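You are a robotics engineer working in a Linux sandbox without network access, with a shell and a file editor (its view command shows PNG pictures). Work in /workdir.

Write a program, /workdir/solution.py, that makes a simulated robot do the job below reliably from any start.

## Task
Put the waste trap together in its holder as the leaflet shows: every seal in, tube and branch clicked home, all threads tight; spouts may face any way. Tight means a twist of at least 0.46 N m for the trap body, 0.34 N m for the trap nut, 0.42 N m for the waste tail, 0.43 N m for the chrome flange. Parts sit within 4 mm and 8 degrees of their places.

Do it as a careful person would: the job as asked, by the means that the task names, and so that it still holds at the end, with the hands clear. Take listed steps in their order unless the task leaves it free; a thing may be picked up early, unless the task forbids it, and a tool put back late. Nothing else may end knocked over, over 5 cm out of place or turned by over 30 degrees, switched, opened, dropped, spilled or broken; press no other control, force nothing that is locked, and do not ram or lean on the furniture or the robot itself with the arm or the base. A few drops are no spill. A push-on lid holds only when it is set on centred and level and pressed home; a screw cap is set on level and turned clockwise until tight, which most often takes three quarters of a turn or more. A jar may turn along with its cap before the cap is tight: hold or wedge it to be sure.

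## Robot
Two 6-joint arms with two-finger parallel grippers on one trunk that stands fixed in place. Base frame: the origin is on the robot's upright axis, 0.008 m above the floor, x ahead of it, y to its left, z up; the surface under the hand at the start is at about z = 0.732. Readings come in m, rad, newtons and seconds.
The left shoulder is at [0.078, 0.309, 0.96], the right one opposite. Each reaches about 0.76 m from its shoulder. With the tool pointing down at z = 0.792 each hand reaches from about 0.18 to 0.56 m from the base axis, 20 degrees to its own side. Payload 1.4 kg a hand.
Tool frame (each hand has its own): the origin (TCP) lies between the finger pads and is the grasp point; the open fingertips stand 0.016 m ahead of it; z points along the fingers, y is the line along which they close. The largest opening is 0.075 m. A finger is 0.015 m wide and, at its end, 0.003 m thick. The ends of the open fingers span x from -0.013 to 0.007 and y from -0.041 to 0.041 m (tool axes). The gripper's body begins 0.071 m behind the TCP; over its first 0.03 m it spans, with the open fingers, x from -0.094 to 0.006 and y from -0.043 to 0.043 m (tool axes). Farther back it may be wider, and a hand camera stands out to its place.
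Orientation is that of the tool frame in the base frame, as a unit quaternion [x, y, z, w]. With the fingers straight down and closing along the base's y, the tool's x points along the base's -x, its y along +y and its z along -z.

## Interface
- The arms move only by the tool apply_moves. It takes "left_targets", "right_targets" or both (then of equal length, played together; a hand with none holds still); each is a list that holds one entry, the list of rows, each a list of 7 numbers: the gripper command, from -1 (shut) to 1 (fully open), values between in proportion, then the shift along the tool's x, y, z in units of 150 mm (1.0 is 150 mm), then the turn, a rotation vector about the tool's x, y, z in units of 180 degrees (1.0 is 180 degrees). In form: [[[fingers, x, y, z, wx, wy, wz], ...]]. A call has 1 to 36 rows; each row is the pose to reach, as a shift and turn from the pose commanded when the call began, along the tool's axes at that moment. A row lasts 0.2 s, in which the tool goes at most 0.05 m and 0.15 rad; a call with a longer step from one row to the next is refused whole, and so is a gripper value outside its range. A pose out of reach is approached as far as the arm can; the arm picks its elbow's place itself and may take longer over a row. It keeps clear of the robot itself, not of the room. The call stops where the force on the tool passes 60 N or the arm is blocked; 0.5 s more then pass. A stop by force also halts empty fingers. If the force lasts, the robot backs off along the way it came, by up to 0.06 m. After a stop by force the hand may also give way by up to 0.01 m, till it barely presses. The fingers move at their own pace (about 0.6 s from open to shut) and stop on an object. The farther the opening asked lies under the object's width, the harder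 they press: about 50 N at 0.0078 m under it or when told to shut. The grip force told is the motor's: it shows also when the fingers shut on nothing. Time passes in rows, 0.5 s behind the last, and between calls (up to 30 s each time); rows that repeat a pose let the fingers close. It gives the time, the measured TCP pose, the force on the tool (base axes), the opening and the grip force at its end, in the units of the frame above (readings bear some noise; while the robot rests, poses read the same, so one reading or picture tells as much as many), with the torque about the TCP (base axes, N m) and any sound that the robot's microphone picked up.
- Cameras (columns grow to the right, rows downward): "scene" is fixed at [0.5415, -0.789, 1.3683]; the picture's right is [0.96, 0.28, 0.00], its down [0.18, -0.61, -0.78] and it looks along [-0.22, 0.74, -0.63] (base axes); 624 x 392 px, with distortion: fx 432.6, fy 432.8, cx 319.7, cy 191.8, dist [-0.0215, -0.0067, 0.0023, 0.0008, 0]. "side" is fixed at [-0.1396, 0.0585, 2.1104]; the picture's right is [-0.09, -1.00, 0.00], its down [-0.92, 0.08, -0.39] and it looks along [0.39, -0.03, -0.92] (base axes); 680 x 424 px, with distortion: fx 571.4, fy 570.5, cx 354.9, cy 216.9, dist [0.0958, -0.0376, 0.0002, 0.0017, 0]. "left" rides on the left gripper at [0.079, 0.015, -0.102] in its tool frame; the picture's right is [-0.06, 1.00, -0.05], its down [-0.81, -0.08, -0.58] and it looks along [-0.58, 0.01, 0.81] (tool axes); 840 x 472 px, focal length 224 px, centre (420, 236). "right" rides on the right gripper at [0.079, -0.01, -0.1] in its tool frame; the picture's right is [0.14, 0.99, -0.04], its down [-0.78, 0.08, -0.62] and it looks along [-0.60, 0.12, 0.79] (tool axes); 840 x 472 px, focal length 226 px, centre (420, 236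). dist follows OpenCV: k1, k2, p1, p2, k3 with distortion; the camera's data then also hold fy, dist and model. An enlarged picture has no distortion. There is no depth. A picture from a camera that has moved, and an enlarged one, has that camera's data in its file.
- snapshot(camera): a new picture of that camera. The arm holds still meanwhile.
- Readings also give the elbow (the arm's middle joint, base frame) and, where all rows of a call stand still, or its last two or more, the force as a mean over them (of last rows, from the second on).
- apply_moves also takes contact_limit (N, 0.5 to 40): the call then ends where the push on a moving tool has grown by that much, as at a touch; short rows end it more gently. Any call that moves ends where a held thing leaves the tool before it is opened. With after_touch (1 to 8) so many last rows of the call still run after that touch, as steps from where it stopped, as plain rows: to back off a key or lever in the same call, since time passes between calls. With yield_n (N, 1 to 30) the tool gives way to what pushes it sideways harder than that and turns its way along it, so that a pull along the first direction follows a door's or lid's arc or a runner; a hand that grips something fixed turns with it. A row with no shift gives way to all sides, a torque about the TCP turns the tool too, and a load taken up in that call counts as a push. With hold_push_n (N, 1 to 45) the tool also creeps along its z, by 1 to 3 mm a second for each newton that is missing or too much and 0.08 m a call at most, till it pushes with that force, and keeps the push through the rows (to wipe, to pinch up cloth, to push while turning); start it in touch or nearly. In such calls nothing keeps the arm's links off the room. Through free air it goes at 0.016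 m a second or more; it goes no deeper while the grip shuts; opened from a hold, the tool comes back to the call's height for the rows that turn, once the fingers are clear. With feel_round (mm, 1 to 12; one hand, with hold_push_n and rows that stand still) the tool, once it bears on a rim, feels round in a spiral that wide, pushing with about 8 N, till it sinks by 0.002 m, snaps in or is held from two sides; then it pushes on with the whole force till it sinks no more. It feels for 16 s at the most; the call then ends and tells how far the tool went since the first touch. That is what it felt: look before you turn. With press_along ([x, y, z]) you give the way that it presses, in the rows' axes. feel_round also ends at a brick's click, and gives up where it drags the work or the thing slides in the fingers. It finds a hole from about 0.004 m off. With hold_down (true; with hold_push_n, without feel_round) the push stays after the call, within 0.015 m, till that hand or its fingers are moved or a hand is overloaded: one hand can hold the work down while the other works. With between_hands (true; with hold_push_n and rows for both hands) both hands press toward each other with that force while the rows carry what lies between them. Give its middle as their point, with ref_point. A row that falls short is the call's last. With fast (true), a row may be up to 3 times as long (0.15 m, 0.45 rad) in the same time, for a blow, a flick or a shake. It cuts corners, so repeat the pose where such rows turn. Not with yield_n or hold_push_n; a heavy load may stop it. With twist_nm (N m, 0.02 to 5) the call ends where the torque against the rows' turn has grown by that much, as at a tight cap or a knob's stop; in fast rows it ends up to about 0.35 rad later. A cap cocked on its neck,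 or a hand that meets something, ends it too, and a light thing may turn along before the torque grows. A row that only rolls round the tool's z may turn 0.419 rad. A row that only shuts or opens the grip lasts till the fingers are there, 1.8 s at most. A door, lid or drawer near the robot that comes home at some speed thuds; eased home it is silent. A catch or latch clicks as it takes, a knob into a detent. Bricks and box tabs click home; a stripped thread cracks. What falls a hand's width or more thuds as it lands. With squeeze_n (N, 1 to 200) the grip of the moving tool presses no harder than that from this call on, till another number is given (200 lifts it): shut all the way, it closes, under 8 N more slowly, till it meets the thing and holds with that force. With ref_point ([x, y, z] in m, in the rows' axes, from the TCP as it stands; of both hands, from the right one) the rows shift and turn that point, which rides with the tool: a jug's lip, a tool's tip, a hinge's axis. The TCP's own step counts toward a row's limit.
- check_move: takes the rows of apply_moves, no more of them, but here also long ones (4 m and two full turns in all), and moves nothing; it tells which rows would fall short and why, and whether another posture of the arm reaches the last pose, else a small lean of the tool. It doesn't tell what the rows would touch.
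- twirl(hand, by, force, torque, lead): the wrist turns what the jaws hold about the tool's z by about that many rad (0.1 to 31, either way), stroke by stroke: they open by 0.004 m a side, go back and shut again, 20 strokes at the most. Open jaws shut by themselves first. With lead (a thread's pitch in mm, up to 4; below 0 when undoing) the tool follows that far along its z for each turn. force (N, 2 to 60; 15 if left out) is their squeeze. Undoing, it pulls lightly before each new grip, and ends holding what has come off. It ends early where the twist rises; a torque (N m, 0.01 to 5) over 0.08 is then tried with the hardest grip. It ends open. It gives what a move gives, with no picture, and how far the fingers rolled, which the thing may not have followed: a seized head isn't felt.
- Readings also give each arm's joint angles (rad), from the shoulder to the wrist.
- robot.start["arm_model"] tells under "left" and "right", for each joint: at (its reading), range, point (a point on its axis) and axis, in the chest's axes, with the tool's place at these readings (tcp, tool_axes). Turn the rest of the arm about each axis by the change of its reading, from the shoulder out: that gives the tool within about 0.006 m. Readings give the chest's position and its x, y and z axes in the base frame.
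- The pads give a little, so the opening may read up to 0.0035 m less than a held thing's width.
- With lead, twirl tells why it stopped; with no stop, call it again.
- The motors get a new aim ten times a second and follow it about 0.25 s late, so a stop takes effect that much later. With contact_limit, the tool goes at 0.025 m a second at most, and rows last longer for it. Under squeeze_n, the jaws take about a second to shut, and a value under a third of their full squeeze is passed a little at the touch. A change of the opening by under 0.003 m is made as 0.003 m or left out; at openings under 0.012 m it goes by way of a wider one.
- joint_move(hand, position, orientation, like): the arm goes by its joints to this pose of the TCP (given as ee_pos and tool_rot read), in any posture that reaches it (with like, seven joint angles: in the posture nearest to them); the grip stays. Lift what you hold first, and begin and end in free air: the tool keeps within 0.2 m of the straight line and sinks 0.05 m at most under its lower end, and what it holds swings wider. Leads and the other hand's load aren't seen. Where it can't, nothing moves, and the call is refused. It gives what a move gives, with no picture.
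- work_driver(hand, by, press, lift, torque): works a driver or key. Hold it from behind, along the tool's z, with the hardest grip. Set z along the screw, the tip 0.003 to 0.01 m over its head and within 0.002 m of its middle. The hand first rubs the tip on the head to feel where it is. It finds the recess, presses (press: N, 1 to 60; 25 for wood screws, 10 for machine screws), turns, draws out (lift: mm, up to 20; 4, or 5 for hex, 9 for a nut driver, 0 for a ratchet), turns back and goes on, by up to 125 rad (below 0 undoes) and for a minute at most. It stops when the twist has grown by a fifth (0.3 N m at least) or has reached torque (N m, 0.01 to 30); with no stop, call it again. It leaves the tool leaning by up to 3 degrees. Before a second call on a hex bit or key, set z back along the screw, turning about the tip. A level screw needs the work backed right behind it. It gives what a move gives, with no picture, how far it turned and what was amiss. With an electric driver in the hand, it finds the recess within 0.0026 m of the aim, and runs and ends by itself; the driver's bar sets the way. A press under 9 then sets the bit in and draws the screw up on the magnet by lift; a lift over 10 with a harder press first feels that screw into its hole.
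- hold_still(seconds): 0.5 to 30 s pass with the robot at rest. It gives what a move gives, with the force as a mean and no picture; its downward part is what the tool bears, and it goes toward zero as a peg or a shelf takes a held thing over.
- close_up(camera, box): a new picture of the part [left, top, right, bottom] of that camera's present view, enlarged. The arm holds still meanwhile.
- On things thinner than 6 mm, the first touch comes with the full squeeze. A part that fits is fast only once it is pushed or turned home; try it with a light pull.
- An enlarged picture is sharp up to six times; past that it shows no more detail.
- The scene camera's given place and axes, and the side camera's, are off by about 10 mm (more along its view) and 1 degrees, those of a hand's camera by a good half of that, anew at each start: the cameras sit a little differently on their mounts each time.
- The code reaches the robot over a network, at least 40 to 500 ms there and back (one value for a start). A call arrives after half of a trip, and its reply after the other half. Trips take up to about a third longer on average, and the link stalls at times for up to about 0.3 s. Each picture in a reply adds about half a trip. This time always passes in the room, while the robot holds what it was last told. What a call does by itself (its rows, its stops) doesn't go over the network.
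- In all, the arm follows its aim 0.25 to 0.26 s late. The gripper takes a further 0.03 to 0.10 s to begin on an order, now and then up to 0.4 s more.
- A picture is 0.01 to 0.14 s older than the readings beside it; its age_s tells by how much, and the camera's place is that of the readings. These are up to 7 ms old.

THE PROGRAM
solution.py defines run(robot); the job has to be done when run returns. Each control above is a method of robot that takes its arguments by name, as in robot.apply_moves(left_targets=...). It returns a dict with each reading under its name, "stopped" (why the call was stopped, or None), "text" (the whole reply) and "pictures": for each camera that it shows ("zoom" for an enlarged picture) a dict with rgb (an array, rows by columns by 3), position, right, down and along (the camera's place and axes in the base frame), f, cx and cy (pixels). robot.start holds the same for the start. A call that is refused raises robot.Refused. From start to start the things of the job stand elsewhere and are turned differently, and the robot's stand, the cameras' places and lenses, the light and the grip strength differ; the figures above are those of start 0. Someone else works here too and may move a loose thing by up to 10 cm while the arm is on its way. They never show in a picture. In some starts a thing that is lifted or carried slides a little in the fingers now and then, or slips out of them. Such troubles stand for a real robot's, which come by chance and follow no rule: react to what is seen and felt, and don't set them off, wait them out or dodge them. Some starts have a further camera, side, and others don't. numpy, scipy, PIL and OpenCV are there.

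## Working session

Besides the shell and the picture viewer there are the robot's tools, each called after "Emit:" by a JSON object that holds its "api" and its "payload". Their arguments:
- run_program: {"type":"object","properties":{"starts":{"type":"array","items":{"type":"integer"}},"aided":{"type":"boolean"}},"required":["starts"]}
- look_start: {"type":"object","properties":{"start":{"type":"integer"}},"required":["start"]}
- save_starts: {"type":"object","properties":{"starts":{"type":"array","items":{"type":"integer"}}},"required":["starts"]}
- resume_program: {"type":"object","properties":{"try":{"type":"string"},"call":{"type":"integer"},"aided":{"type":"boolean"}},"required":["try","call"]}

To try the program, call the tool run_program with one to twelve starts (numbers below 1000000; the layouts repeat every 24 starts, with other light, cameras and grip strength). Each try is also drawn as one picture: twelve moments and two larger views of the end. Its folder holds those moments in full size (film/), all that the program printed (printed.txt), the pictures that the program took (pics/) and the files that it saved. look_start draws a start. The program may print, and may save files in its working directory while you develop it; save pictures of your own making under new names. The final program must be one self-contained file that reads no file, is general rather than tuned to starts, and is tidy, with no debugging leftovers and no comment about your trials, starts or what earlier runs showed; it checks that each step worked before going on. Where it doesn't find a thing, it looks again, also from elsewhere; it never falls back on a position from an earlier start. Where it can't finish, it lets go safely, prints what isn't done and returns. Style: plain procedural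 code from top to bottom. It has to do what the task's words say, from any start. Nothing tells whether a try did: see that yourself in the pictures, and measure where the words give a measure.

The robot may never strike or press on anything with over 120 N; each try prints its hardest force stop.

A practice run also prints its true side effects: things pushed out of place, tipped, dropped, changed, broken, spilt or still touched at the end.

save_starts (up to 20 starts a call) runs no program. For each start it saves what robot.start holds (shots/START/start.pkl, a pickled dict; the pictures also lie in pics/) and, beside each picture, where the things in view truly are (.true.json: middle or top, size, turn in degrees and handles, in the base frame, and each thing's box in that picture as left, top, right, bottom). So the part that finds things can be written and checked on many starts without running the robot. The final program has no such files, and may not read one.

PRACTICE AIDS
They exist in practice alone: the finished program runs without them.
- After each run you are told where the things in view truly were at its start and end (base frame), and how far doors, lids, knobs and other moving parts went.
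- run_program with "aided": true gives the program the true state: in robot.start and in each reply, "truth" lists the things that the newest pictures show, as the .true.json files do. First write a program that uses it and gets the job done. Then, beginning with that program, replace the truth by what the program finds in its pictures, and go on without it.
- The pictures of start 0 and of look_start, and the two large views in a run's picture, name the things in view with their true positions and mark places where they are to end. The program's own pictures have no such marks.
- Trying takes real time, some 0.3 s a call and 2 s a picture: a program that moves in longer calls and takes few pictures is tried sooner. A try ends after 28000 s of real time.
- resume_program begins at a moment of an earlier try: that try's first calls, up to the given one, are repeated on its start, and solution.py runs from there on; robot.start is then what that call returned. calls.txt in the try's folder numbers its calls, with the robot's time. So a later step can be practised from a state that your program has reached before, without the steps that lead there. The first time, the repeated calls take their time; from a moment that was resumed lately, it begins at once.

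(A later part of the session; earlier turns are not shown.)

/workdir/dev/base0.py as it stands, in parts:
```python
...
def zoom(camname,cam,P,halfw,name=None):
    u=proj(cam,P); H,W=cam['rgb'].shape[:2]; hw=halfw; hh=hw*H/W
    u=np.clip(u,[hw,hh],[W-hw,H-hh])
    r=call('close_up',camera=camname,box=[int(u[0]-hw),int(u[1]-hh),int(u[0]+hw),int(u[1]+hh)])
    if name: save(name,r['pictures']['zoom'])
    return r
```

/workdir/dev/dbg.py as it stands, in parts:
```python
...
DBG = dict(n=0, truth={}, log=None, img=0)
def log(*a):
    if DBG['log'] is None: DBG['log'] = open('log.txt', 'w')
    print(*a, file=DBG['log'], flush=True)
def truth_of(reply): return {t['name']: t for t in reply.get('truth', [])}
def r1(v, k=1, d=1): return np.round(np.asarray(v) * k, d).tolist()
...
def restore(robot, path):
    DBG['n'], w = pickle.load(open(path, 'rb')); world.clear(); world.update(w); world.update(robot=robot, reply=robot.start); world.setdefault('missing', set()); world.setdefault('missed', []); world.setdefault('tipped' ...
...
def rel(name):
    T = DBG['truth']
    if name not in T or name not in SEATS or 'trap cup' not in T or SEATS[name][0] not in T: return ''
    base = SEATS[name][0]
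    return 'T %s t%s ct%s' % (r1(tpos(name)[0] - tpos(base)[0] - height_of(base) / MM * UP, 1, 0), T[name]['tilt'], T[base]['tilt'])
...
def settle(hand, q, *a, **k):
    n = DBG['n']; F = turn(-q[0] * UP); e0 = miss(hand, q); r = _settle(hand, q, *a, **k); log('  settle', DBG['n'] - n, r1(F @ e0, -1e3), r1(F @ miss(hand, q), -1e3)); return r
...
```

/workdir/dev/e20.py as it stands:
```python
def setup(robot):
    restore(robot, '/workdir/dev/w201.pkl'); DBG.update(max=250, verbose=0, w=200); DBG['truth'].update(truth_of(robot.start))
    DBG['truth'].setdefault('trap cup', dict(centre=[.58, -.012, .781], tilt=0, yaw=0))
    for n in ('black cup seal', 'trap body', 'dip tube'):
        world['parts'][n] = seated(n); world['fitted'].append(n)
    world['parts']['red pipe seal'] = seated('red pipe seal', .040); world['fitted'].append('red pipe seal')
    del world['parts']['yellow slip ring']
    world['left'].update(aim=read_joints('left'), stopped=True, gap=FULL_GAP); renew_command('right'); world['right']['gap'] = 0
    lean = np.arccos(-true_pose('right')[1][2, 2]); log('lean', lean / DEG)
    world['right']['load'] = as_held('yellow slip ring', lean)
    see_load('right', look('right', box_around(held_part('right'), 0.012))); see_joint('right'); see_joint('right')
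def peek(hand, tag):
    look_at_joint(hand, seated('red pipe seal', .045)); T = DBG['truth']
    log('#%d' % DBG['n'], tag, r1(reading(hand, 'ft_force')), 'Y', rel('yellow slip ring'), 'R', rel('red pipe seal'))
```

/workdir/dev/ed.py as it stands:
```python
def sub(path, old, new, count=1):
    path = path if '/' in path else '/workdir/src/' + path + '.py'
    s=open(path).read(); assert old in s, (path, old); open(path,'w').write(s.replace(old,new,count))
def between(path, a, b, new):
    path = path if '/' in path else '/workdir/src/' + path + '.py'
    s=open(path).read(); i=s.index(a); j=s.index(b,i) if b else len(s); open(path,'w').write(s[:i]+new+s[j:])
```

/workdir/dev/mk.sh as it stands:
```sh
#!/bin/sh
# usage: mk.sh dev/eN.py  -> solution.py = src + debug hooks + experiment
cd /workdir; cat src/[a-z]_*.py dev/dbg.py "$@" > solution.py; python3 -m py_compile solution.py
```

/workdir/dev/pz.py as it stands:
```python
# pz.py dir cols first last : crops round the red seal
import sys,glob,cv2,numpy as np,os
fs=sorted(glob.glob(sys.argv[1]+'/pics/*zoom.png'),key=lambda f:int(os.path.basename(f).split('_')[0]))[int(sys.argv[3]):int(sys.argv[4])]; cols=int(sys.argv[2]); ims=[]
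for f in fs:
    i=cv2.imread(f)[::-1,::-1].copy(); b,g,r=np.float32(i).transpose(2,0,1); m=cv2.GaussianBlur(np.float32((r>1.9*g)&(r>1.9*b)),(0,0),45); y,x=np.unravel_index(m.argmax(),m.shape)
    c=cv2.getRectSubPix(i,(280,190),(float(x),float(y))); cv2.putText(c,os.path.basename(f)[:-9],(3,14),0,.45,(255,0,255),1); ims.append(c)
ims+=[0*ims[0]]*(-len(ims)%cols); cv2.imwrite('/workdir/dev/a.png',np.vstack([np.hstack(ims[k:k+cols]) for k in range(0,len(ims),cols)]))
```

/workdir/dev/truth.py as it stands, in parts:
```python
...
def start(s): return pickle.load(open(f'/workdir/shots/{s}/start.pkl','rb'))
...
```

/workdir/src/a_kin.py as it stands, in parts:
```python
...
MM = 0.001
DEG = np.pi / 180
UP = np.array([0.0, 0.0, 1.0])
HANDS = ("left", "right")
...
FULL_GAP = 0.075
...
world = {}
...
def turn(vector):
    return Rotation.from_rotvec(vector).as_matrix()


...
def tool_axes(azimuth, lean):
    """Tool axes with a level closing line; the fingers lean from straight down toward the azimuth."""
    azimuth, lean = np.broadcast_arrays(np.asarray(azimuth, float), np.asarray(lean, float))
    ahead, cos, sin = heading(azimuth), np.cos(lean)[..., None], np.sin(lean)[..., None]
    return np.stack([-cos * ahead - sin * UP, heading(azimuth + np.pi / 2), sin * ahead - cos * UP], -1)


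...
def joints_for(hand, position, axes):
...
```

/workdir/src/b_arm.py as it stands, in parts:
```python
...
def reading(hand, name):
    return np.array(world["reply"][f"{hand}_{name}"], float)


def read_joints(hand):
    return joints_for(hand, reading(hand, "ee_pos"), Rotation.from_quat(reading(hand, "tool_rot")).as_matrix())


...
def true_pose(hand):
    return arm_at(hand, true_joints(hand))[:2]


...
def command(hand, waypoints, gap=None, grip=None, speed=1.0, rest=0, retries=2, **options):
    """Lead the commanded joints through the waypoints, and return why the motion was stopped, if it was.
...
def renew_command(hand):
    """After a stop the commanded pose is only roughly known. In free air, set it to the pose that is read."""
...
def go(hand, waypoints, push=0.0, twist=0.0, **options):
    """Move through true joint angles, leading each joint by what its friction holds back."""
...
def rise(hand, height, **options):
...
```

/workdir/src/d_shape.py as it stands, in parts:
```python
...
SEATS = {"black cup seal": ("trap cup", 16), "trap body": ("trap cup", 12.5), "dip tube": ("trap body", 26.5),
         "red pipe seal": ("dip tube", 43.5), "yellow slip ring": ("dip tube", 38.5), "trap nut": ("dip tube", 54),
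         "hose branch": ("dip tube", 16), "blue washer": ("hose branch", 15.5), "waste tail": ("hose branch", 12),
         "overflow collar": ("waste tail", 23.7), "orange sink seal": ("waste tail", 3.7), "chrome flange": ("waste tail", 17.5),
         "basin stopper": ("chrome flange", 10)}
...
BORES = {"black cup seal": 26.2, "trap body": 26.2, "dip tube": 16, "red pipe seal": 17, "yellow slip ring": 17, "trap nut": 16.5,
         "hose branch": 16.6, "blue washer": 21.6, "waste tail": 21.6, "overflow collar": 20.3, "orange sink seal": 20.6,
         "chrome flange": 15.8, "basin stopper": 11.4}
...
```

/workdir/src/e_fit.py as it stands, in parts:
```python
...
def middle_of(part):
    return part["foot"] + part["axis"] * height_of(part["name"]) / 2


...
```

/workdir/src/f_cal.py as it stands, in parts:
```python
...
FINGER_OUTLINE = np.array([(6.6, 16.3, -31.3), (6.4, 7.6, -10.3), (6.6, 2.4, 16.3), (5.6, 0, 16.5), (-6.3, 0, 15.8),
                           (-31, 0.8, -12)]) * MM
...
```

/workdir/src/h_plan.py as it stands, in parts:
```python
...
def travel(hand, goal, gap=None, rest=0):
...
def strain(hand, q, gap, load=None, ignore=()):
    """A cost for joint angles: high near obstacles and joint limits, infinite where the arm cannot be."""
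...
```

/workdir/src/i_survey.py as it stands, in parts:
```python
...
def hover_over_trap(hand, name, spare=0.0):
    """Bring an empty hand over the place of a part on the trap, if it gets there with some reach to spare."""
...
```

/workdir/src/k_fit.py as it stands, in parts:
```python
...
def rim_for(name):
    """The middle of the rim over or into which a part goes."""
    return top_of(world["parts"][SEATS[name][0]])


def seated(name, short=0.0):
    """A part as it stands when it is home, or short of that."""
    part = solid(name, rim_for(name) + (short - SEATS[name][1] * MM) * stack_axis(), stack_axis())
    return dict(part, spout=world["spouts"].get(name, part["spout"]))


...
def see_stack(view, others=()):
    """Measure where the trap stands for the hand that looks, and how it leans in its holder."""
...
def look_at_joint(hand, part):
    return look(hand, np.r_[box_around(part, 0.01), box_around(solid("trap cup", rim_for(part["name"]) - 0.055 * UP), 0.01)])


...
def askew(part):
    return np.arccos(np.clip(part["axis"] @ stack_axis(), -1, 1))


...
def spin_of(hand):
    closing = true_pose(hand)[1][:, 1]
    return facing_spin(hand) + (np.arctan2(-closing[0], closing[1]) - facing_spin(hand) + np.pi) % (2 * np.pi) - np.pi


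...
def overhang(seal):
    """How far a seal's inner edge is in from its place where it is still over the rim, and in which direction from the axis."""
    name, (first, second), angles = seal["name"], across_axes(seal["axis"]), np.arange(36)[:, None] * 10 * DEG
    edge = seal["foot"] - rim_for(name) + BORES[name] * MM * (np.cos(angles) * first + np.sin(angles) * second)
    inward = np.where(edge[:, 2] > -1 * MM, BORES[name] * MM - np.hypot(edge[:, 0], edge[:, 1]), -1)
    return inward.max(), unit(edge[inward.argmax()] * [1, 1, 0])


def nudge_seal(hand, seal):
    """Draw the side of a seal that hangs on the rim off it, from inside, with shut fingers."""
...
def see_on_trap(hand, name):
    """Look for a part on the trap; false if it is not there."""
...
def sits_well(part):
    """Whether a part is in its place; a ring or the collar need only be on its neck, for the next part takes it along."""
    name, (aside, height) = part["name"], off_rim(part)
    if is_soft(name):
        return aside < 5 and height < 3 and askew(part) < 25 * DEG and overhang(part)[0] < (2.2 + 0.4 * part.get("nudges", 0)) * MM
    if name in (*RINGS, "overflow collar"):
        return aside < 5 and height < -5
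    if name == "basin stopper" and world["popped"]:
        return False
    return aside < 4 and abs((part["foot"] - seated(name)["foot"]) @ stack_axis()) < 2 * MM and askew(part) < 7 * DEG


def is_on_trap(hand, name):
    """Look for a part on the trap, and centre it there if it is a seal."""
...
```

```bash
cd /workdir; grep -n "FINGER_OUTLINE" src/*.py; sed -n '/^FINGER_OUTLINE/,/^def calibrate_mount/p' src/f_cal.py | head -50; grep -n -A16 "^def finger_edges" src/*.py; grep -n -A8 "^def extent" src/*.py
```

```text
src/f_cal.py:12:FINGER_OUTLINE = np.array([(6.6, 16.3, -31.3), (6.4, 7.6, -10.3), (6.6, 2.4, 16.3), (5.6, 0, 16.5), (-6.3, 0, 15.8),
src/f_cal.py:81:    sides = np.diff(FINGER_OUTLINE, axis=0)
src/f_cal.py:85:    points = np.repeat(FINGER_OUTLINE[:-1], counts, axis=0) + shares * directions + [0, gap / 2, 0]
src/h_plan.py:184:    return ((load["foot"] - FINGER_OUTLINE[3:5]) @ load["axis"]).max()
FINGER_OUTLINE = np.array([(6.6, 16.3, -31.3), (6.4, 7.6, -10.3), (6.6, 2.4, 16.3), (5.6, 0, 16.5), (-6.3, 0, 15.8),
                           (-31, 0.8, -12)]) * MM


def park_joints(hand):
    return PARK * [SIDE[hand], 1, 1, 1, 1, 1]


def survey_joints(hand, pose):
    x, y, z, azimuth, lean = pose
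    return joints_for(hand, np.array([x, y * SIDE[hand], z]), tool_axes(azimuth * SIDE[hand] * DEG, lean * DEG))


def clear_of_hand(view):
    """A mask of the pixels that do not show the camera's own hand."""
    position, axes, _ = arm_at(view["hand"], view["q"])
    outline = np.array([[0.007, 0.05, 0.025], [0.01, 0.075, -0.06], [0.01, 0.075, -0.14]])
    outline = project(view, position + np.r_[outline, outline[::-1] * [1, -1, 1]] @ axes.T)
    return cv2.fillPoly(np.ones(view["rgb"].shape[:2], np.uint8), [np.int32(outline)], 0)


def features(view):
    gray, mask = cv2.cvtColor(view["rgb"], cv2.COLOR_RGB2GRAY), clear_of_hand(view)
    points, codes = cv2.SIFT_create(2000, contrastThreshold=0.015, enable_precise_upscale=True).detectAndCompute(gray, mask)
    flat = (np.array([point.pt for point in points]) - view["centre"]) / view["f"]
    return np.c_[flat, np.ones(len(flat))], np.sqrt(codes / codes.sum(1, keepdims=True))


def shared_features(views):
    """Pairs of sight lines, in their cameras' axes, that two views have of one spot."""
    found, pairs = [features(view) for view in views], []
    for i, (lines_i, codes_i) in enumerate(found):
        for j, (lines_j, codes_j) in enumerate(found[:i]):
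            distance = 2 - 2 * codes_i @ codes_j.T
            best, (first, second) = distance.argmin(1), np.partition(distance, 1, axis=1)[:, :2].T
            good = (first < 0.62 * second) & (distance.argmin(0)[best] == np.arange(len(best)))
            a, b = lines_i[good], lines_j[best[good]]
            near = np.abs(miss_angles(views[i], views[j], unit(a), unit(b))) < 9 * DEG
            if near.sum() < 20:
                continue
            _, agree = cv2.findEssentialMat(a[near, :2], b[near, :2], np.eye(3), cv2.RANSAC, 0.999, 1.2 / views[i]["f"])
            if agree is not None and agree.sum() >= 15:
                chosen = np.flatnonzero(near)[agree.ravel() > 0]
                chosen = chosen[::1 + len(chosen) // 80]
                pairs.append((i, j, unit(a[chosen]), unit(b[chosen])))
    return pairs


def miss_angles(one, other, a, b):
    """By what angle sight lines of two views miss each other."""
src/f_cal.py:79:def finger_edges(hand, q, gap):
src/f_cal.py-80-    position, axes, _ = arm_at(hand, q)
src/f_cal.py-81-    sides = np.diff(FINGER_OUTLINE, axis=0)
src/f_cal.py-82-    counts = np.ceil(np.linalg.norm(sides, axis=1) / (1.4 * MM)).astype(int)
src/f_cal.py-83-    shares = np.concatenate([(np.arange(count) + 0.5) / count for count in counts])[:, None]
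src/f_cal.py-84-    directions = np.repeat(sides, counts, axis=0)
src/f_cal.py-85-    points = np.repeat(FINGER_OUTLINE[:-1], counts, axis=0) + shares * directions + [0, gap / 2, 0]
src/f_cal.py-86-    return position + np.r_[points, points * [1, -1, 1]] @ axes.T, unit(np.r_[directions, directions * [1, -1, 1]]) @ axes.T
src/f_cal.py-87-
src/f_cal.py-88-
src/f_cal.py-89-def calibrate_mount(view):
src/f_cal.py-90-    """Find where a camera sits on its hand from the fingers' outline in its picture."""
src/f_cal.py-91-    hand = view["hand"]
src/f_cal.py-92-    position, axes, _ = arm_at(hand, view["q"])
src/f_cal.py-93-    points, directions = finger_edges(hand, view["q"], view["gap"])
src/f_cal.py-94-    rough = rough_shift(view, points, directions, 22 * MM, 20 * MM)
src/f_cal.py-95-    shift, _, share = fit_edges([(view, points + rough, directions)], position + rough, 5 * MM, 0.6 * DEG)
src/e_fit.py:27:def extent(part):
src/e_fit.py-28-    """The heights of a part's lowest and highest points."""
src/e_fit.py-29-    radii, heights = section(part["name"]).T
src/e_fit.py-30-    levels, spreads = part["foot"][2] + heights * part["axis"][2], radii * np.hypot(*part["axis"][:2])
src/e_fit.py-31-    return (levels - spreads).min(), (levels + spreads).max()
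src/e_fit.py-32-
src/e_fit.py-33-
src/e_fit.py-34-def is_lying(part):
src/e_fit.py-35-    return abs(part["axis"][2]) < 0.7
```

```bash
cd /workdir; cat dev/ed.py; python3 - <<'EOF'
exec(open('/workdir/dev/ed.py').read())
between('k_fit', 'def nudge_seal(hand, seal):', 'def locate_on_trap', '''def nudge_seal(hand, seal):
    """Push the side of a seal that hangs on the rim off it, by spreading the fingers inside it, just over the rim."""
    name, (inward, way), tip = seal["name"], overhang(seal), FINGER_OUTLINE[3]
    aside, turns = min(BORES[name] * MM - inward - 9 * MM, 0), np.arange(-90, 91, 10) * DEG
    axes = turn(np.outer(turns, UP)) @ true_pose(hand)[1]

    def at(height):
        return joints_for(hand, rim_for(name) + aside * way + height * MM * UP - axes @ tip, axes)

    cost = strain(hand, np.array([at(0), at(30)]), FULL_GAP, None, (name, *world["fitted"])).max(0)
    axes = axes[(np.minimum(cost, 100) + turns ** 2 - 8 * (axes[:, :, 1] @ way) ** 2).argmin()]
    travel(hand, at(30))
    go(hand, [at(height) for height in (18, 12, 9, 8)], grip=0, speed=0.5)
    settle(hand, at(7), 1.5, 2.5)
    see_stack(look_at_joint(hand, seal), [seal])
    for height in (1, 2, 3):
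        settle(hand, at(height), 1.2, 0.7, 6)
        position, frame = true_pose(hand)
        opening = 2 * ((BORES[name] - 2) * MM - (position + frame @ tip - rim_for(name)) @ way)
        command(hand, [], grip=np.clip(opening, 0, FULL_GAP))
        over_the_rim = reading(hand, "finger_gap") > opening - 3 * MM
        log('#%d spread' % DBG['n'], height, r1(position + frame @ tip - rim_for(name), 1e3), r1([opening, reading(hand, 'finger_gap')], 1e3), 'align %.2f' % (frame[:, 1] @ way), DBG.get('peek', lambda *a: '')(hand, 'spread'))
        command(hand, [], grip=0)
        if over_the_rim:
            break
    rise(hand, 0.035)
    command(hand, [], grip=FULL_GAP)


''')
EOF
grep -n -A4 "command(hand, \[\], grip=FULL_GAP)" src/k_fit.py
cat > dev/e21.py <<'EOF'
def run(robot):
    setup(robot); hand = 'left'; name = world['fitted'].pop(); DBG['peek'] = peek
    for hand in HANDS[:1]:
        log(hover_over_trap(hand, name), 'lean', np.arccos(-true_pose(hand)[1][2, 2]) / DEG, 'spin', spin_of(hand) / DEG)
        for k in range(4):
            see_on_trap(hand, name); p = world['parts'][name]
            log('  off', r1(middle_of(p) - rim_for(name), 1e3), 'way', r1(overhang(p)[1]), 'axis', r1(p['axis'], 1, 2))
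            if k < 3 and overhang(p)[0] > 0: nudge_seal(hand, p)
            else: break
EOF
sh dev/mk.sh dev/e20.py dev/e21.py
```

```text
def sub(path, old, new, count=1):
    path = path if '/' in path else '/workdir/src/' + path + '.py'
    s=open(path).read(); assert old in s, (path, old); open(path,'w').write(s.replace(old,new,count))
def between(path, a, b, new):
    path = path if '/' in path else '/workdir/src/' + path + '.py'
    s=open(path).read(); i=s.index(a); j=s.index(b,i) if b else len(s); open(path,'w').write(s[:i]+new+s[j:])
291:    command(hand, [], grip=FULL_GAP)
292-
293-
294-def locate_on_trap(name, view):
295-    """The likeliest pose of a part between its rim and its seat, and a score for it."""
```

Emit:
{"api": "resume_program", "payload": {"try": "047_start201", "call": 359, "aided": true}}

```text
start 201: the program ran to its end; ended at 853 s after 55 calls; force stops 0; side effects: st slip is still touched; picture: runs/054_start201/film.png
truly, at the start (base frame, m): black cup seal middle [0.471, 0.135, 0.765], turned -104.0 degrees; red pipe seal middle [0.584, 0.217, 0.766], turned 57.0 degrees; yellow slip ring middle [0.418, -0.218, 0.765], turned 54.0 degrees; blue washer middle [0.488, 0.235, 0.765], turned -108.0 degrees; overflow collar middle [0.593, -0.331, 0.765], turned 87.0 degrees; orange sink seal middle [0.49, -0.321, 0.766], turned -113.0 degrees; basin stopper middle [0.751, 0.238, 0.769], turned -111.0 degrees; trap body middle [0.467, -0.11, 0.788], turned 2.0 degrees; dip tube middle [0.471, 0.039, 0.771], turned 166.0 degrees; trap nut middle [0.347, -0.281, 0.767], turned -1.0 degrees; hose branch middle [0.396, 0.024, 0.783], turned -142.0 degrees; waste tail middle [0.572, 0.294, 0.776], turned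 167.0 degrees; chrome flange middle [0.638, 0.105, 0.769], turned 46.0 degrees
truly, at the end (base frame, m): black cup seal middle [0.579, -0.012, 0.793], turned -82.0 degrees; red pipe seal middle [0.579, -0.011, 0.902], turned -29.0 degrees; yellow slip ring middle [0.227, -0.481, 1.005], turned -60.0 degrees; blue washer middle [0.488, 0.235, 0.765], turned -108.0 degrees; overflow collar middle [0.593, -0.331, 0.765], turned 87.0 degrees; orange sink seal middle [0.49, -0.321, 0.766], turned -113.0 degrees; basin stopper middle [0.751, 0.238, 0.769], turned -111.0 degrees; trap body middle [0.57, -0.006, 0.828], turned 149.0 degrees; dip tube middle [0.579, -0.012, 0.869], turned 161.0 degrees; trap nut middle [0.347, -0.281, 0.767], turned -1.0 degrees; hose branch middle [0.396, 0.024, 0.783], turned -142.0 degrees; waste tail middle [0.503, 0.326, 0.776], turned 162.0 degrees; chrome flange middle [0.638, 0.105, 0.769], turned 46.0 degrees; trap cup middle [0.579, -0.012, 0.781], turned -101.0 degrees; green work board middle [0.538, -0.005, 0.758], turned -99.0 degrees; leaflet middle [0.828, -0.04, 0.877], turned -98.0 degrees
```

```bash
cd /workdir; cut -c1-200 runs/054_start201/log.txt | tail -50; ls runs/054_start201/pics | wc -l; python3 dev/pz.py runs/054_start201 5 3 30
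```

```text
lean 44.771370550912
#3 joint [2.3, -3.8, 36.8] 0 F [1.0, 1.0, 0.0] ax [0.0, 0.4] T [3.0, -3.0, 36.0] t0 ct0
#4 joint [2.3, -3.8, 36.8] 0 F [1.0, 1.0, 0.0] ax [0.0, 0.4] T [3.0, -3.0, 36.0] t0 ct0
True lean 50.181288857084915 spin -32.23359565032536
#8 on trap red pipe seal [1.5, -3.7] 16 0.73 oh 2.2 T [-1.0, 3.0, -3.0] t16 ct0
  off [-0.4, 2.2, -1.3] way [0.2, -1.0, 0.0] axis [-0.07, 0.27, 0.96]
  settle 1 [-0.1, -0.4, 4.9] [-0.3, -0.4, 0.4]
  settle 3 [-0.2, -0.0, 5.6] [0.7, -0.9, 0.6]
#17 spread [0.0, -0.2, 0.2] Y T [-352.0, -466.0, 99.0] t34 ct2 R T [-1.0, 0.0, -3.0] t14 ct2
#16 spread 1 [0.0, -1.2, 1.6] [27.6, 28.1] align -0.97 None
#21 on trap red pipe seal [1.3, -3.8] 15 0.8 oh 1.9 T [-1.0, 2.0, -3.0] t16 ct0
  off [-0.3, 2.0, -1.4] way [0.2, -1.0, 0.0] axis [-0.08, 0.26, 0.96]
  settle 2 [0.4, -2.6, -4.2] [-0.6, 0.7, -0.3]
  settle 6 [-0.5, 0.2, 5.5] [0.5, -0.5, 0.8]
#34 spread [0.8, -0.1, -0.7] Y T [-352.0, -466.0, 99.0] t34 ct2 R T [-1.0, 1.0, -3.0] t14 ct2
#33 spread 1 [0.1, -0.5, 1.8] [28.9, 29.2] align -0.97 None
#38 on trap red pipe seal [1.3, -3.8] 15 0.81 oh 1.9 T [-1.0, 2.0, -3.0] t15 ct0
  off [-0.2, 1.9, -1.4] way [0.2, -1.0, 0.0] axis [-0.08, 0.25, 0.96]
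  settle 1 [-1.2, 1.2, -2.7] [0.7, -1.0, -1.3]
  settle 2 [0.7, -1.3, 4.8] [-0.6, 0.1, 0.1]
#46 spread [-1.6, 1.4, 1.2] Y T [-353.0, -470.0, 99.0] t34 ct1 R T [-1.0, 1.0, -3.0] t15 ct1
#45 spread 1 [-0.5, 0.5, 1.1] [31.2, 21.2] align -0.97 None
  settle 2 [-1.0, 1.1, -1.7] [-0.0, 0.0, 0.0]
#51 spread [1.4, -1.0, -0.1] Y T [-352.0, -467.0, 99.0] t34 ct1 R T [0.0, 0.0, -3.0] t13 ct1
#50 spread 2 [-0.1, 0.0, 2.0] [30.1, 29.9] align -0.97 None
#55 on trap red pipe seal [0.1, -4.1] 14 0.79 oh 0.3 T [0.0, 1.0, -4.0] t14 ct0
  off [-0.2, 0.4, -1.7] way [0.4, -0.9, -0.0] axis [-0.09, 0.22, 0.97]
30
```

View /workdir/dev/a.png

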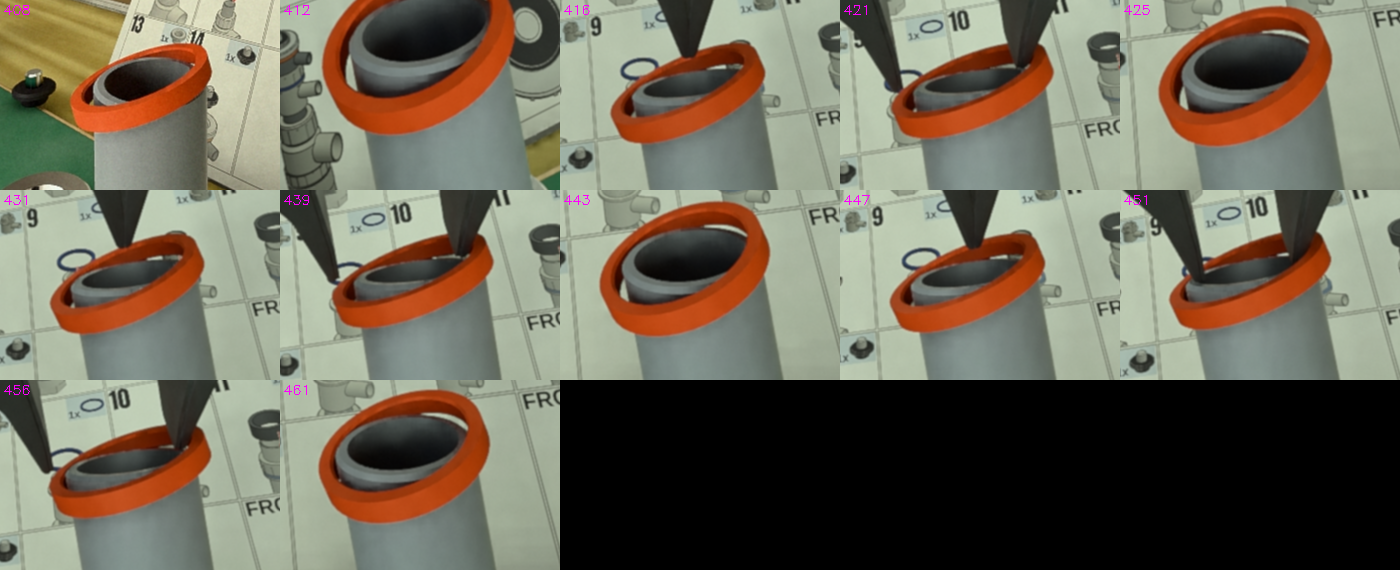

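```bash
cd /workdir; python3 - <<'EOF'
exec(open('/workdir/dev/ed.py').read())
between('k_fit', '    for height in (1, 2, 3):', 'def locate_on_trap', '''    for height in (3.6, 2.6, 1.6):
        settle(hand, at(height), 1.2, 0.6, 6)
        position, frame = true_pose(hand)
        opening = 2 * ((BORES[name] - 2) * MM - (position + frame @ tip - rim_for(name)) @ way)
        command(hand, [], grip=np.clip(opening, 0, FULL_GAP))
        log('#%d spread' % DBG['n'], height, r1(position + frame @ tip - rim_for(name), 1e3), r1([opening, reading(hand, 'finger_gap')], 1e3), 'align %.2f' % (frame[:, 1] @ way), DBG.get('peek', lambda *a: '')(hand, 'spread'))
        command(hand, [], grip=0)
    rise(hand, 0.035)
    command(hand, [], grip=FULL_GAP)


''')
EOF
sed -n '/^def nudge_seal/,/^def locate_on_trap/p' src/k_fit.py
for t in 042_start63 043_start116 041_start44 042_start55 043_start68 046_start138 042_start48; do echo == $t; ls runs/$t | grep ck | tr '\n' ' '; grep -E "on trap|PICK|CHECKPOINT" runs/$t/log.txt | grep -B2 -E "oh (2|3|4|5|13)\." | head -4 | cut -c1-140; done
```

```text
def nudge_seal(hand, seal):
    """Push the side of a seal that hangs on the rim off it, by spreading the fingers inside it, just over the rim."""
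    name, (inward, way), tip = seal["name"], overhang(seal), FINGER_OUTLINE[3]
    aside, turns = min(BORES[name] * MM - inward - 9 * MM, 0), np.arange(-90, 91, 10) * DEG
    axes = turn(np.outer(turns, UP)) @ true_pose(hand)[1]

    def at(height):
        return joints_for(hand, rim_for(name) + aside * way + height * MM * UP - axes @ tip, axes)

    cost = strain(hand, np.array([at(0), at(30)]), FULL_GAP, None, (name, *world["fitted"])).max(0)
    axes = axes[(np.minimum(cost, 100) + turns ** 2 - 8 * (axes[:, :, 1] @ way) ** 2).argmin()]
    travel(hand, at(30))
    go(hand, [at(height) for height in (18, 12, 9, 8)], grip=0, speed=0.5)
    settle(hand, at(7), 1.5, 2.5)
    see_stack(look_at_joint(hand, seal), [seal])
    for height in (3.6, 2.6, 1.6):
        settle(hand, at(height), 1.2, 0.6, 6)
        position, frame = true_pose(hand)
        opening = 2 * ((BORES[name] - 2) * MM - (position + frame @ tip - rim_for(name)) @ way)
        command(hand, [], grip=np.clip(opening, 0, FULL_GAP))
        log('#%d spread' % DBG['n'], height, r1(position + frame @ tip - rim_for(name), 1e3), r1([opening, reading(hand, 'finger_gap')], 1e3), 'align %.2f' % (frame[:, 1] @ way), DBG.get('peek', lambda *a: '')(hand, 'spread'))
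        command(hand, [], grip=0)
    rise(hand, 0.035)
    command(hand, [], grip=FULL_GAP)


def locate_on_trap(name, view):
== 042_start63
ck100.pkl ck187.pkl ck251.pkl ck397.pkl ck483.pkl ck63.pkl CHECKPOINT 251 dip tube
#251 PICK red pipe seal left lean 30 1 t 538
#320 on trap red pipe seal [2.0, -5.2] 35 0.74 oh 5.1 T [2.0, 2.0, -5.0] t35 ct0
#330 on trap red pipe seal [2.1, -5.6] 33 0.68 oh 4.9 T [2.0, 2.0, -5.0] t33 ct0
== 043_start116
ck109.pkl ck184.pkl ck265.pkl ck295.pkl ck321.pkl ck374.pkl ck430.pkl ck453.pkl ck544.pkl ck63.pkl ck638.pkl ck737.pkl ck789.pkl ck815.pkl CHECKPOINT 638 overflow collar
#638 PICK orange sink seal left lean 50 1 t 1369
#665 on trap orange sink seal [4.3, -2.2] 7 0.68 oh 4.5 T [0.0, 4.0, -2.0] t7 ct0
#677 on trap orange sink seal [4.2, -2.1] 7 0.7 oh 4.3 T [1.0, 4.0, -2.0] t7 ct0
== 041_start44
ck130.pkl ck218.pkl ck277.pkl ck297.pkl ck344.pkl ck392.pkl ck419.pkl ck442.pkl ck495.pkl ck539.pkl ck63.pkl CHECKPOINT 63 survey
#63 PICK black cup seal left lean 15 1 t 159
#82 on trap black cup seal [2.5, -3.1] 13 0.66 oh 3.1 T [-2.0, 2.0, -3.0] t13 ct0
#97 on trap black cup seal [2.4, -3.2] 10 0.67 oh 2.8 T [-2.0, 2.0, -4.0] t11 ct0
== 042_start55
ck147.pkl ck314.pkl ck452.pkl ck495.pkl ck570.pkl ck595.pkl ck620.pkl ck63.pkl ck83.pkl CHECKPOINT 314 dip tube
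#314 PICK red pipe seal left lean 20 1 t 735
#367 on trap red pipe seal [1.7, -3.5] 16 0.6 oh 2.4 T [2.0, 1.0, -3.0] t16 ct0
#384 on trap red pipe seal [1.2, -5.3] 30 0.64 oh 3.5 T [2.0, 1.0, -5.0] t30 ct0
== 043_start68
ck143.pkl ck225.pkl ck284.pkl ck336.pkl ck378.pkl ck399.pkl ck417.pkl ck469.pkl ck622.pkl ck63.pkl ck642.pkl ck694.pkl ck718.pkl ck89.pkl #225 PICK red pipe seal left lean 25 1 t 448
#243 PICK red pipe seal left lean 25 -1 t 479
#272 on trap red pipe seal [1.7, -3.9] 15 0.69 oh 2.2 T [0.0, -2.0, -3.0] t14 ct0
#284 on trap red pipe seal [1.7, -3.9] 15 0.72 oh 2.3 T [0.0, -2.0, -3.0] t14 ct0
== 046_start138
ck113.pkl ck154.pkl ck219.pkl ck238.pkl ck290.pkl ck360.pkl ck385.pkl ck402.pkl ck465.pkl ck489.pkl ck507.pkl ck558.pkl ck592.pkl ck63.pkl CHECKPOINT 63 survey
#63 PICK black cup seal right lean 15 -1 t 171
#82 on trap black cup seal [3.4, -5.6] 24 0.69 oh 5.6 T [-2.0, 3.0, -5.0] t24 ct0
#98 on trap black cup seal [1.6, -6.4] 19 0.71 oh 2.8 T [-2.0, 2.0, -6.0] t18 ct0
== 042_start48
ck146.pkl ck194.pkl ck259.pkl ck299.pkl ck352.pkl ck405.pkl ck479.pkl ck499.pkl ck560.pkl ck603.pkl ck63.pkl ck639.pkl ck688.pkl ck741.pkl CHECKPOINT 63 survey
#63 PICK black cup seal right lean 20 -1 t 149
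#77 on trap black cup seal [2.9, -3.6] 18 0.06 oh 3.9 T [-60.0, 65.0, -44.0] t17 ct0
#80 on trap black cup seal [8.6, -6.6] 36 0.01 oh 13.7 T [-60.0, 65.0, -44.0] t17 ct0
```

```bash
cd /workdir; python3 - <<'EOF'
exec(open('/workdir/dev/ed.py').read())
sub('k_fit', '''        return aside < 5 and height < 3 and askew(part) < 25 * DEG and overhang(part)[0] < (2.2 + 0.4 * part.get("nudges", 0)) * MM
''', '''        allowed = (0.075 * BORES[name] + 0.25 * part.get("nudges", 0)) * MM
        return aside < 5 and height < 3 and askew(part) < 25 * DEG and overhang(part)[0] < allowed
''')
EOF
cat > dev/e22.py <<'EOF'
CASES = {44: ('041_start44', 63, 'black cup seal', 'left'), 138: ('046_start138', 63, 'black cup seal', 'right'), 63: ('042_start63', 251, 'red pipe seal', 'left'),
         68: ('043_start68', 225, 'red pipe seal', 'left'), 116: ('043_start116', 638, 'orange sink seal', 'left')}
def run(robot):
    s = int(os.getcwd().split('start')[-1])
    if s == 201:
        setup(robot); hand = 'left'; name = world['fitted'].pop(); hover_over_trap(hand, name)
    else:
        t, ck, name, hand = CASES[s]
        restore(robot, '/workdir/runs/%s/ck%d.pkl' % (t, ck)); DBG.update(max=150, verbose=0, w=200); DBG['truth'].update(truth_of(robot.start))
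        world.setdefault('washer on bar', True)
        for h in HANDS: world[h].update(aim=read_joints(h), stopped=True, load=None, gap=float(reading(h, 'finger_gap')))
        renew_command(hand)
    def pk(hand, tag):
        look_at_joint(hand, seated(name, SEATS[name][1] * MM)); return rel(name)
    DBG['peek'] = pk
    log(is_on_trap(hand, name), sits_well(world['parts'][name]), 't', world['reply']['time_s'] - robot.start['time_s'])
EOF
sh dev/mk.sh dev/e20.py dev/e22.py; sed -n 80,84p runs/046_start138/calls.txt | cut -c1-100;  sed -n 80,84p runs/041_start44/calls.txt | cut -c1-100; sed -n 318,322p runs/042_start63/calls.txt | cut -c1-100
```

```text
80 232.1 s close_up
81 235.1 s apply_moves
82 235.7 s close_up
83 239.1 s apply_moves
84 240.6 s apply_moves
80 217.8 s close_up
81 220.2 s apply_moves
82 220.6 s close_up
83 223.9 s apply_moves
84 225.2 s apply_moves
318 613.8 s apply_moves
319 615.6 s apply_moves
320 615.8 s close_up
321 619.2 s apply_moves
322 620.4 s apply_moves
```

Emit:
{"api": "resume_program", "payload": {"try": "046_start138", "call": 82, "aided": true}}

```text
start 138: the program ran to its end; ended at 270 s after 24 calls; force stops 0; side effects: none; picture: runs/055_start138/film.png
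truly, at the start (base frame, m): black cup seal middle [0.331, 0.068, 0.759], turned 76.0 degrees; red pipe seal middle [0.308, -0.283, 0.759], turned -102.0 degrees; yellow slip ring middle [0.439, 0.163, 0.759], turned -89.0 degrees; blue washer middle [0.397, -0.381, 0.759], turned -94.0 degrees; overflow collar middle [0.54, -0.263, 0.759], turned 31.0 degrees; orange sink seal middle [0.345, 0.169, 0.76], turned -104.0 degrees; basin stopper middle [0.554, 0.059, 0.763], turned -63.0 degrees; trap body middle [0.43, -0.167, 0.781], turned -8.0 degrees; dip tube middle [0.504, 0.263, 0.765], turned 21.0 degrees; trap nut middle [0.238, -0.382, 0.761], turned 109.0 degrees; hose branch middle [0.333, -0.094, 0.777], turned 153.0 degrees; waste tail middle [0.505, 0.158, 0.77], turned 79.0 degrees; chrome flange middle [0.367, -0.269, 0.763], turned -67.0 degrees; green work board middle [0.413, -0.062, 0.751], turned -94.0 degrees; trap cup middle [0.455, -0.065, 0.775], turned -94.0 degrees
truly, at the end (base frame, m): black cup seal middle [0.455, -0.064, 0.798], turned 27.0 degrees; red pipe seal middle [0.308, -0.283, 0.759], turned -102.0 degrees; yellow slip ring middle [0.439, 0.163, 0.759], turned -89.0 degrees; blue washer middle [0.397, -0.381, 0.759], turned -94.0 degrees; overflow collar middle [0.54, -0.263, 0.759], turned 31.0 degrees; orange sink seal middle [0.345, 0.169, 0.76], turned -104.0 degrees; basin stopper middle [0.554, 0.059, 0.763], turned -63.0 degrees; trap body middle [0.43, -0.167, 0.781], turned -8.0 degrees; dip tube middle [0.506, 0.262, 0.765], turned -37.0 degrees; trap nut middle [0.238, -0.382, 0.761], turned 109.0 degrees; hose branch middle [0.333, -0.094, 0.777], turned 153.0 degrees; waste tail middle [0.505, 0.158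, 0.77], turned 79.0 degrees; chrome flange middle [0.367, -0.269, 0.763], turned -67.0 degrees; trap cup middle [0.455, -0.064, 0.775], turned -94.0 degrees; green work board middle [0.413, -0.062, 0.751], turned -94.0 degrees; leaflet middle [0.702, -0.089, 0.871], turned -93.0 degrees
```

```bash
cd /workdir; cut -c1-200 runs/055_start138/log.txt | tail -30
```

```text
#65 on trap black cup seal [3.4, -5.6] 24 0.72 oh 5.6 T [-2.0, 3.0, -5.0] t24 ct0
  settle 0 [1.2, -0.5, 2.3] [1.2, -0.5, 2.3]
  settle 3 [1.3, 0.1, 5.7] [0.3, 0.0, -0.6]
#72 spread 3.6 [0.2, 0.0, 3.1] [48.3, 48.8] align -0.98 T [1.0, -1.0, -5.0] t5 ct7
  settle 1 [-0.2, 1.4, 0.8] [0.1, 0.5, 0.6]
#76 spread 2.6 [-0.2, 0.4, 3.2] [49.3, 48.8] align -0.98 T [1.0, -1.0, -5.0] t5 ct6
  settle 3 [-0.2, 1.2, 1.7] [-0.2, -0.1, 0.3]
#82 spread 1.6 [-0.3, -0.3, 2.0] [48.2, 48.8] align -0.98 T [2.0, -1.0, -4.0] t4 ct6
#87 on trap black cup seal [0.3, -5.0] 11 0.74 oh 0.3 T [0.0, 0.0, -5.0] t10 ct0
True True t 33.400000000000034
```

Emit:
{"api": "resume_program", "payload": {"try": "042_start63", "call": 320, "aided": true}}

```text
start 63: the program crashed; ended at 617 s after 2 calls; force stops 0; side effects: none; picture: runs/056_start63/film.png
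truly, at the start (base frame, m): black cup seal middle [0.382, 0.159, 0.753], turned 64.0 degrees; red pipe seal middle [0.357, -0.193, 0.753], turned -77.0 degrees; yellow slip ring middle [0.483, 0.253, 0.753], turned -115.0 degrees; blue washer middle [0.448, -0.292, 0.753], turned -100.0 degrees; overflow collar middle [0.564, -0.247, 0.753], turned 73.0 degrees; orange sink seal middle [0.394, 0.259, 0.754], turned -101.0 degrees; basin stopper middle [0.613, 0.323, 0.757], turned -100.0 degrees; trap body middle [0.46, -0.151, 0.775], turned 29.0 degrees; dip tube middle [0.634, 0.257, 0.759], turned 135.0 degrees; trap nut middle [0.409, -0.08, 0.755], turned 114.0 degrees; hose branch middle [0.36, 0.386, 0.771], turned 147.0 degrees; waste tail middle [0.54, 0.338, 0.764], turned -21.0 degrees; chrome flange middle [0.323, -0.019, 0.757], turned -91.0 degrees; green work board middle [0.462, 0.029, 0.745], turned -94.0 degrees; trap cup middle [0.504, 0.027, 0.769], turned -94.0 degrees
truly, at the end (base frame, m): black cup seal middle [0.504, 0.027, 0.781], turned 104.0 degrees; red pipe seal middle [0.506, 0.029, 0.888], turned -13.0 degrees; yellow slip ring middle [0.483, 0.253, 0.753], turned -115.0 degrees; blue washer middle [0.448, -0.292, 0.753], turned -100.0 degrees; overflow collar middle [0.564, -0.247, 0.753], turned 73.0 degrees; orange sink seal middle [0.394, 0.259, 0.754], turned -101.0 degrees; basin stopper middle [0.613, 0.323, 0.757], turned -100.0 degrees; trap body middle [0.495, 0.02, 0.815], turned -145.0 degrees; dip tube middle [0.504, 0.027, 0.856], turned 161.0 degrees; trap nut middle [0.409, -0.08, 0.755], turned 114.0 degrees; hose branch middle [0.36, 0.386, 0.771], turned 147.0 degrees; waste tail middle [0.54, 0.338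, 0.764], turned -21.0 degrees; chrome flange middle [0.323, -0.019, 0.757], turned -91.0 degrees; trap cup middle [0.504, 0.027, 0.769], turned -95.0 degrees; green work board middle [0.462, 0.029, 0.745], turned -94.0 degrees; leaflet middle [0.761, 0.01, 0.865], turned -93.0 degrees
Traceback (most recent call last):
  File "solution.py", line 2435, in run
    log(is_on_trap(hand, name), sits_well(world['parts'][name]), 't', world['reply']['time_s'] - robot.start['time_s'])
        ~~~~~~~~~~^^^^^^^^^^^^
  File "solution.py", line 2131, in is_on_trap
    if not see_on_trap(hand, name):
           ~~~~~~~~~~~^^^^^^^^^^^^
  File "solution.py", line 2107, in see_on_trap
    part, score = locate_on_trap(name, view)
                  ~~~~~~~~~~~~~~^^^^^^^^^^^^
  File "solution.py", line 2096, in locate_on_trap
    return locate_ring(guesses, view, upper_stack())
  File "solution.py", line 2365, in locate_ring
    part = guesses[0]; out, share = _locate_ring(guesses, view, others, *a, **k); os.makedirs('m', exist_ok=True); DBG['img'] += 1
                                    ~~~~~~~~~~~~^^^^^^^^^^^^^^^^^^^^^^^^^^^^^^^^
  File "solution.py", line 1537, in locate_ring
    own, paper, board = (likeness(name, view, colours) for name in (guesses[0]["name"], "paper", "board"))
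    ^^^^^^^^^^^^^^^^^
  File "solution.py", line 1537, in <genexpr>
    own, paper, board = (likeness(name, view, colours) for name in (guesses[0]["name"], "paper", "board"))
                         ~~~~~~~~^^^^^^^^^^^^^^^^^^^^^
  File "solution.py", line 941, in likeness
    return np.exp(-0.5 * (((tint(colours, world[view["hand"]]["gamma"]) - mean) / spread) ** 2).sum(-1))
                                          ~~~~~~~~~~~~~~~~~~~^^^^^^^^^
KeyError: 'gamma'
```

```bash
cd /workdir; grep -n "gamma" src/*.py | head; sed -i "s/        renew_command(hand)\$/        [world[h].setdefault('gamma', 1.0) for h in HANDS]; renew_command(hand)/" dev/e22.py; ls runs/055_start138/pics | grep png | tail -8; python3 - <<'EOF'
import glob,cv2,numpy as np,os
fs=sorted(glob.glob('runs/055_start138/pics/*zoom.png'),key=lambda f:int(os.path.basename(f).split('_')[0]))[-6:]
ims=[cv2.resize(cv2.imread(f)[::-1,::-1],(560,315),interpolation=cv2.INTER_AREA) for f in fs]
cv2.imwrite('dev/a.png',np.vstack([np.hstack(ims[:3]),np.hstack(ims[3:])]))
EOF
```

```text
src/g_find.py:34:def tint(colours, gamma):
src/g_find.py:36:    red, green, blue = np.moveaxis(np.float32(gamma) * np.log((np.float32(colours) + 10) / 265), -1, 0)
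src/g_find.py:45:    world[hand]["gamma"] = (np.log((BOARD_COLOUR + 10) / 265) / np.log((board + 10) / 265)) ** 0.55
src/g_find.py:49:    red, blue, _ = np.moveaxis(tint(cv2.GaussianBlur(view["rgb"], (0, 0), 0.7), world[view["hand"]]["gamma"]), -1, 0)
src/g_find.py:138:    return np.exp(-0.5 * (((tint(colours, world[view["hand"]]["gamma"]) - mean) / spread) ** 2).sum(-1))
104_zoom.png
106_zoom.png
109_zoom.png
115_zoom.png
119_zoom.png
126_zoom.png
130_zoom.png
```

View /workdir/dev/a.png

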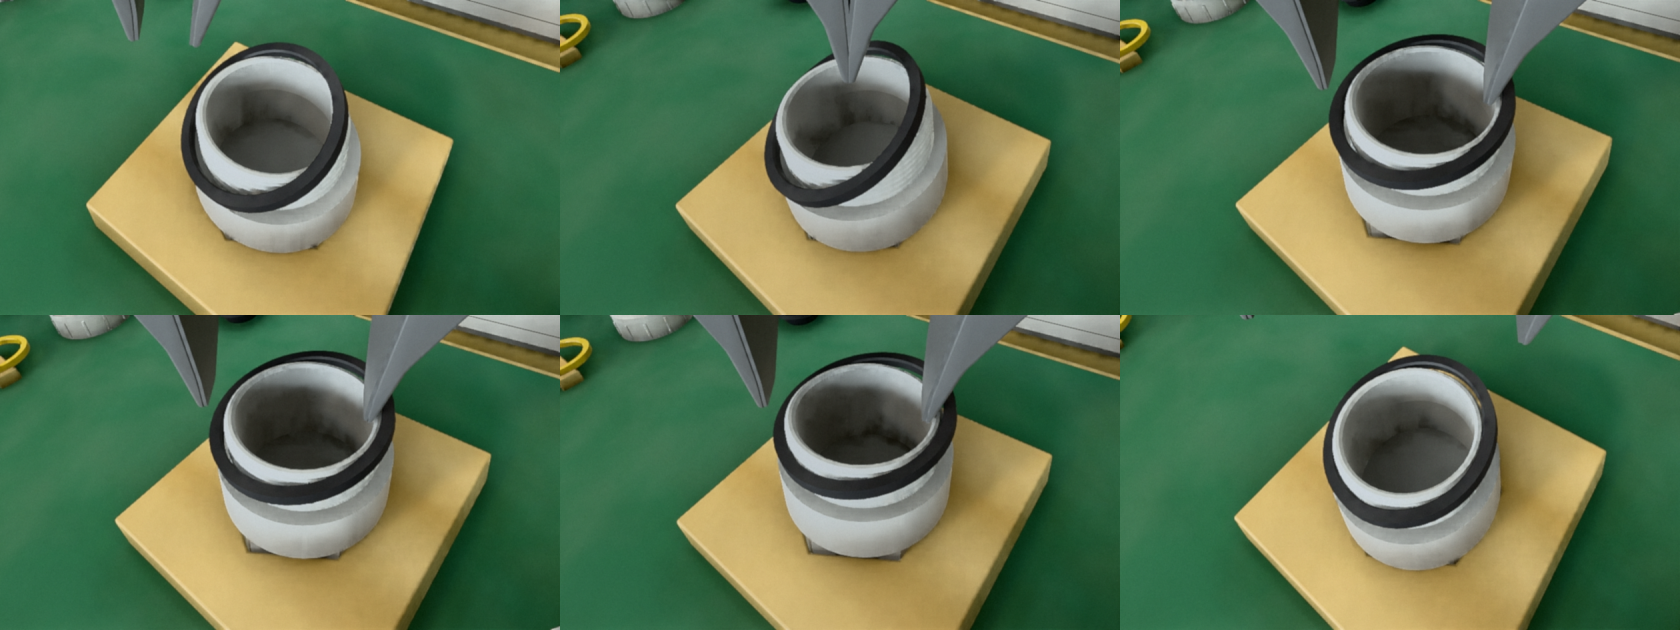

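```bash
cd /workdir; python3 - <<'EOF'
exec(open('/workdir/dev/ed.py').read())
sub('k_fit', '''    axes = turn(np.outer(turns, UP)) @ true_pose(hand)[1]
''', '''    axes = tool_axes(spin_of(hand) + turns, np.arcsin(-true_pose(hand)[1][2, 0]))
''')
EOF
sh dev/mk.sh dev/e20.py dev/e22.py
```

```text
(no output)
```

Emit:
{"api": "resume_program", "payload": {"try": "042_start63", "call": 320, "aided": true}}

```text
start 63: the program ran to its end; ended at 640 s after 22 calls; force stops 0; side effects: none; picture: runs/057_start63/film.png
truly, at the start (base frame, m): black cup seal middle [0.382, 0.159, 0.753], turned 64.0 degrees; red pipe seal middle [0.357, -0.193, 0.753], turned -77.0 degrees; yellow slip ring middle [0.483, 0.253, 0.753], turned -115.0 degrees; blue washer middle [0.448, -0.292, 0.753], turned -100.0 degrees; overflow collar middle [0.564, -0.247, 0.753], turned 73.0 degrees; orange sink seal middle [0.394, 0.259, 0.754], turned -101.0 degrees; basin stopper middle [0.613, 0.323, 0.757], turned -100.0 degrees; trap body middle [0.46, -0.151, 0.775], turned 29.0 degrees; dip tube middle [0.634, 0.257, 0.759], turned 135.0 degrees; trap nut middle [0.409, -0.08, 0.755], turned 114.0 degrees; hose branch middle [0.36, 0.386, 0.771], turned 147.0 degrees; waste tail middle [0.54, 0.338, 0.764], turned -21.0 degrees; chrome flange middle [0.323, -0.019, 0.757], turned -91.0 degrees; green work board middle [0.462, 0.029, 0.745], turned -94.0 degrees; trap cup middle [0.504, 0.027, 0.769], turned -94.0 degrees
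truly, at the end (base frame, m): black cup seal middle [0.504, 0.027, 0.781], turned 104.0 degrees; red pipe seal middle [0.505, 0.027, 0.887], turned -19.0 degrees; yellow slip ring middle [0.483, 0.253, 0.753], turned -115.0 degrees; blue washer middle [0.448, -0.292, 0.753], turned -100.0 degrees; overflow collar middle [0.564, -0.247, 0.753], turned 73.0 degrees; orange sink seal middle [0.394, 0.259, 0.754], turned -101.0 degrees; basin stopper middle [0.613, 0.323, 0.757], turned -100.0 degrees; trap body middle [0.495, 0.02, 0.815], turned -145.0 degrees; dip tube middle [0.504, 0.027, 0.856], turned 161.0 degrees; trap nut middle [0.409, -0.08, 0.755], turned 114.0 degrees; hose branch middle [0.36, 0.386, 0.771], turned 147.0 degrees; waste tail middle [0.54, 0.338, 0.764], turned -21.0 degrees; chrome flange middle [0.323, -0.019, 0.757], turned -91.0 degrees; trap cup middle [0.504, 0.027, 0.769], turned -95.0 degrees; green work board middle [0.462, 0.029, 0.745], turned -94.0 degrees; leaflet middle [0.761, 0.01, 0.865], turned -93.0 degrees
```

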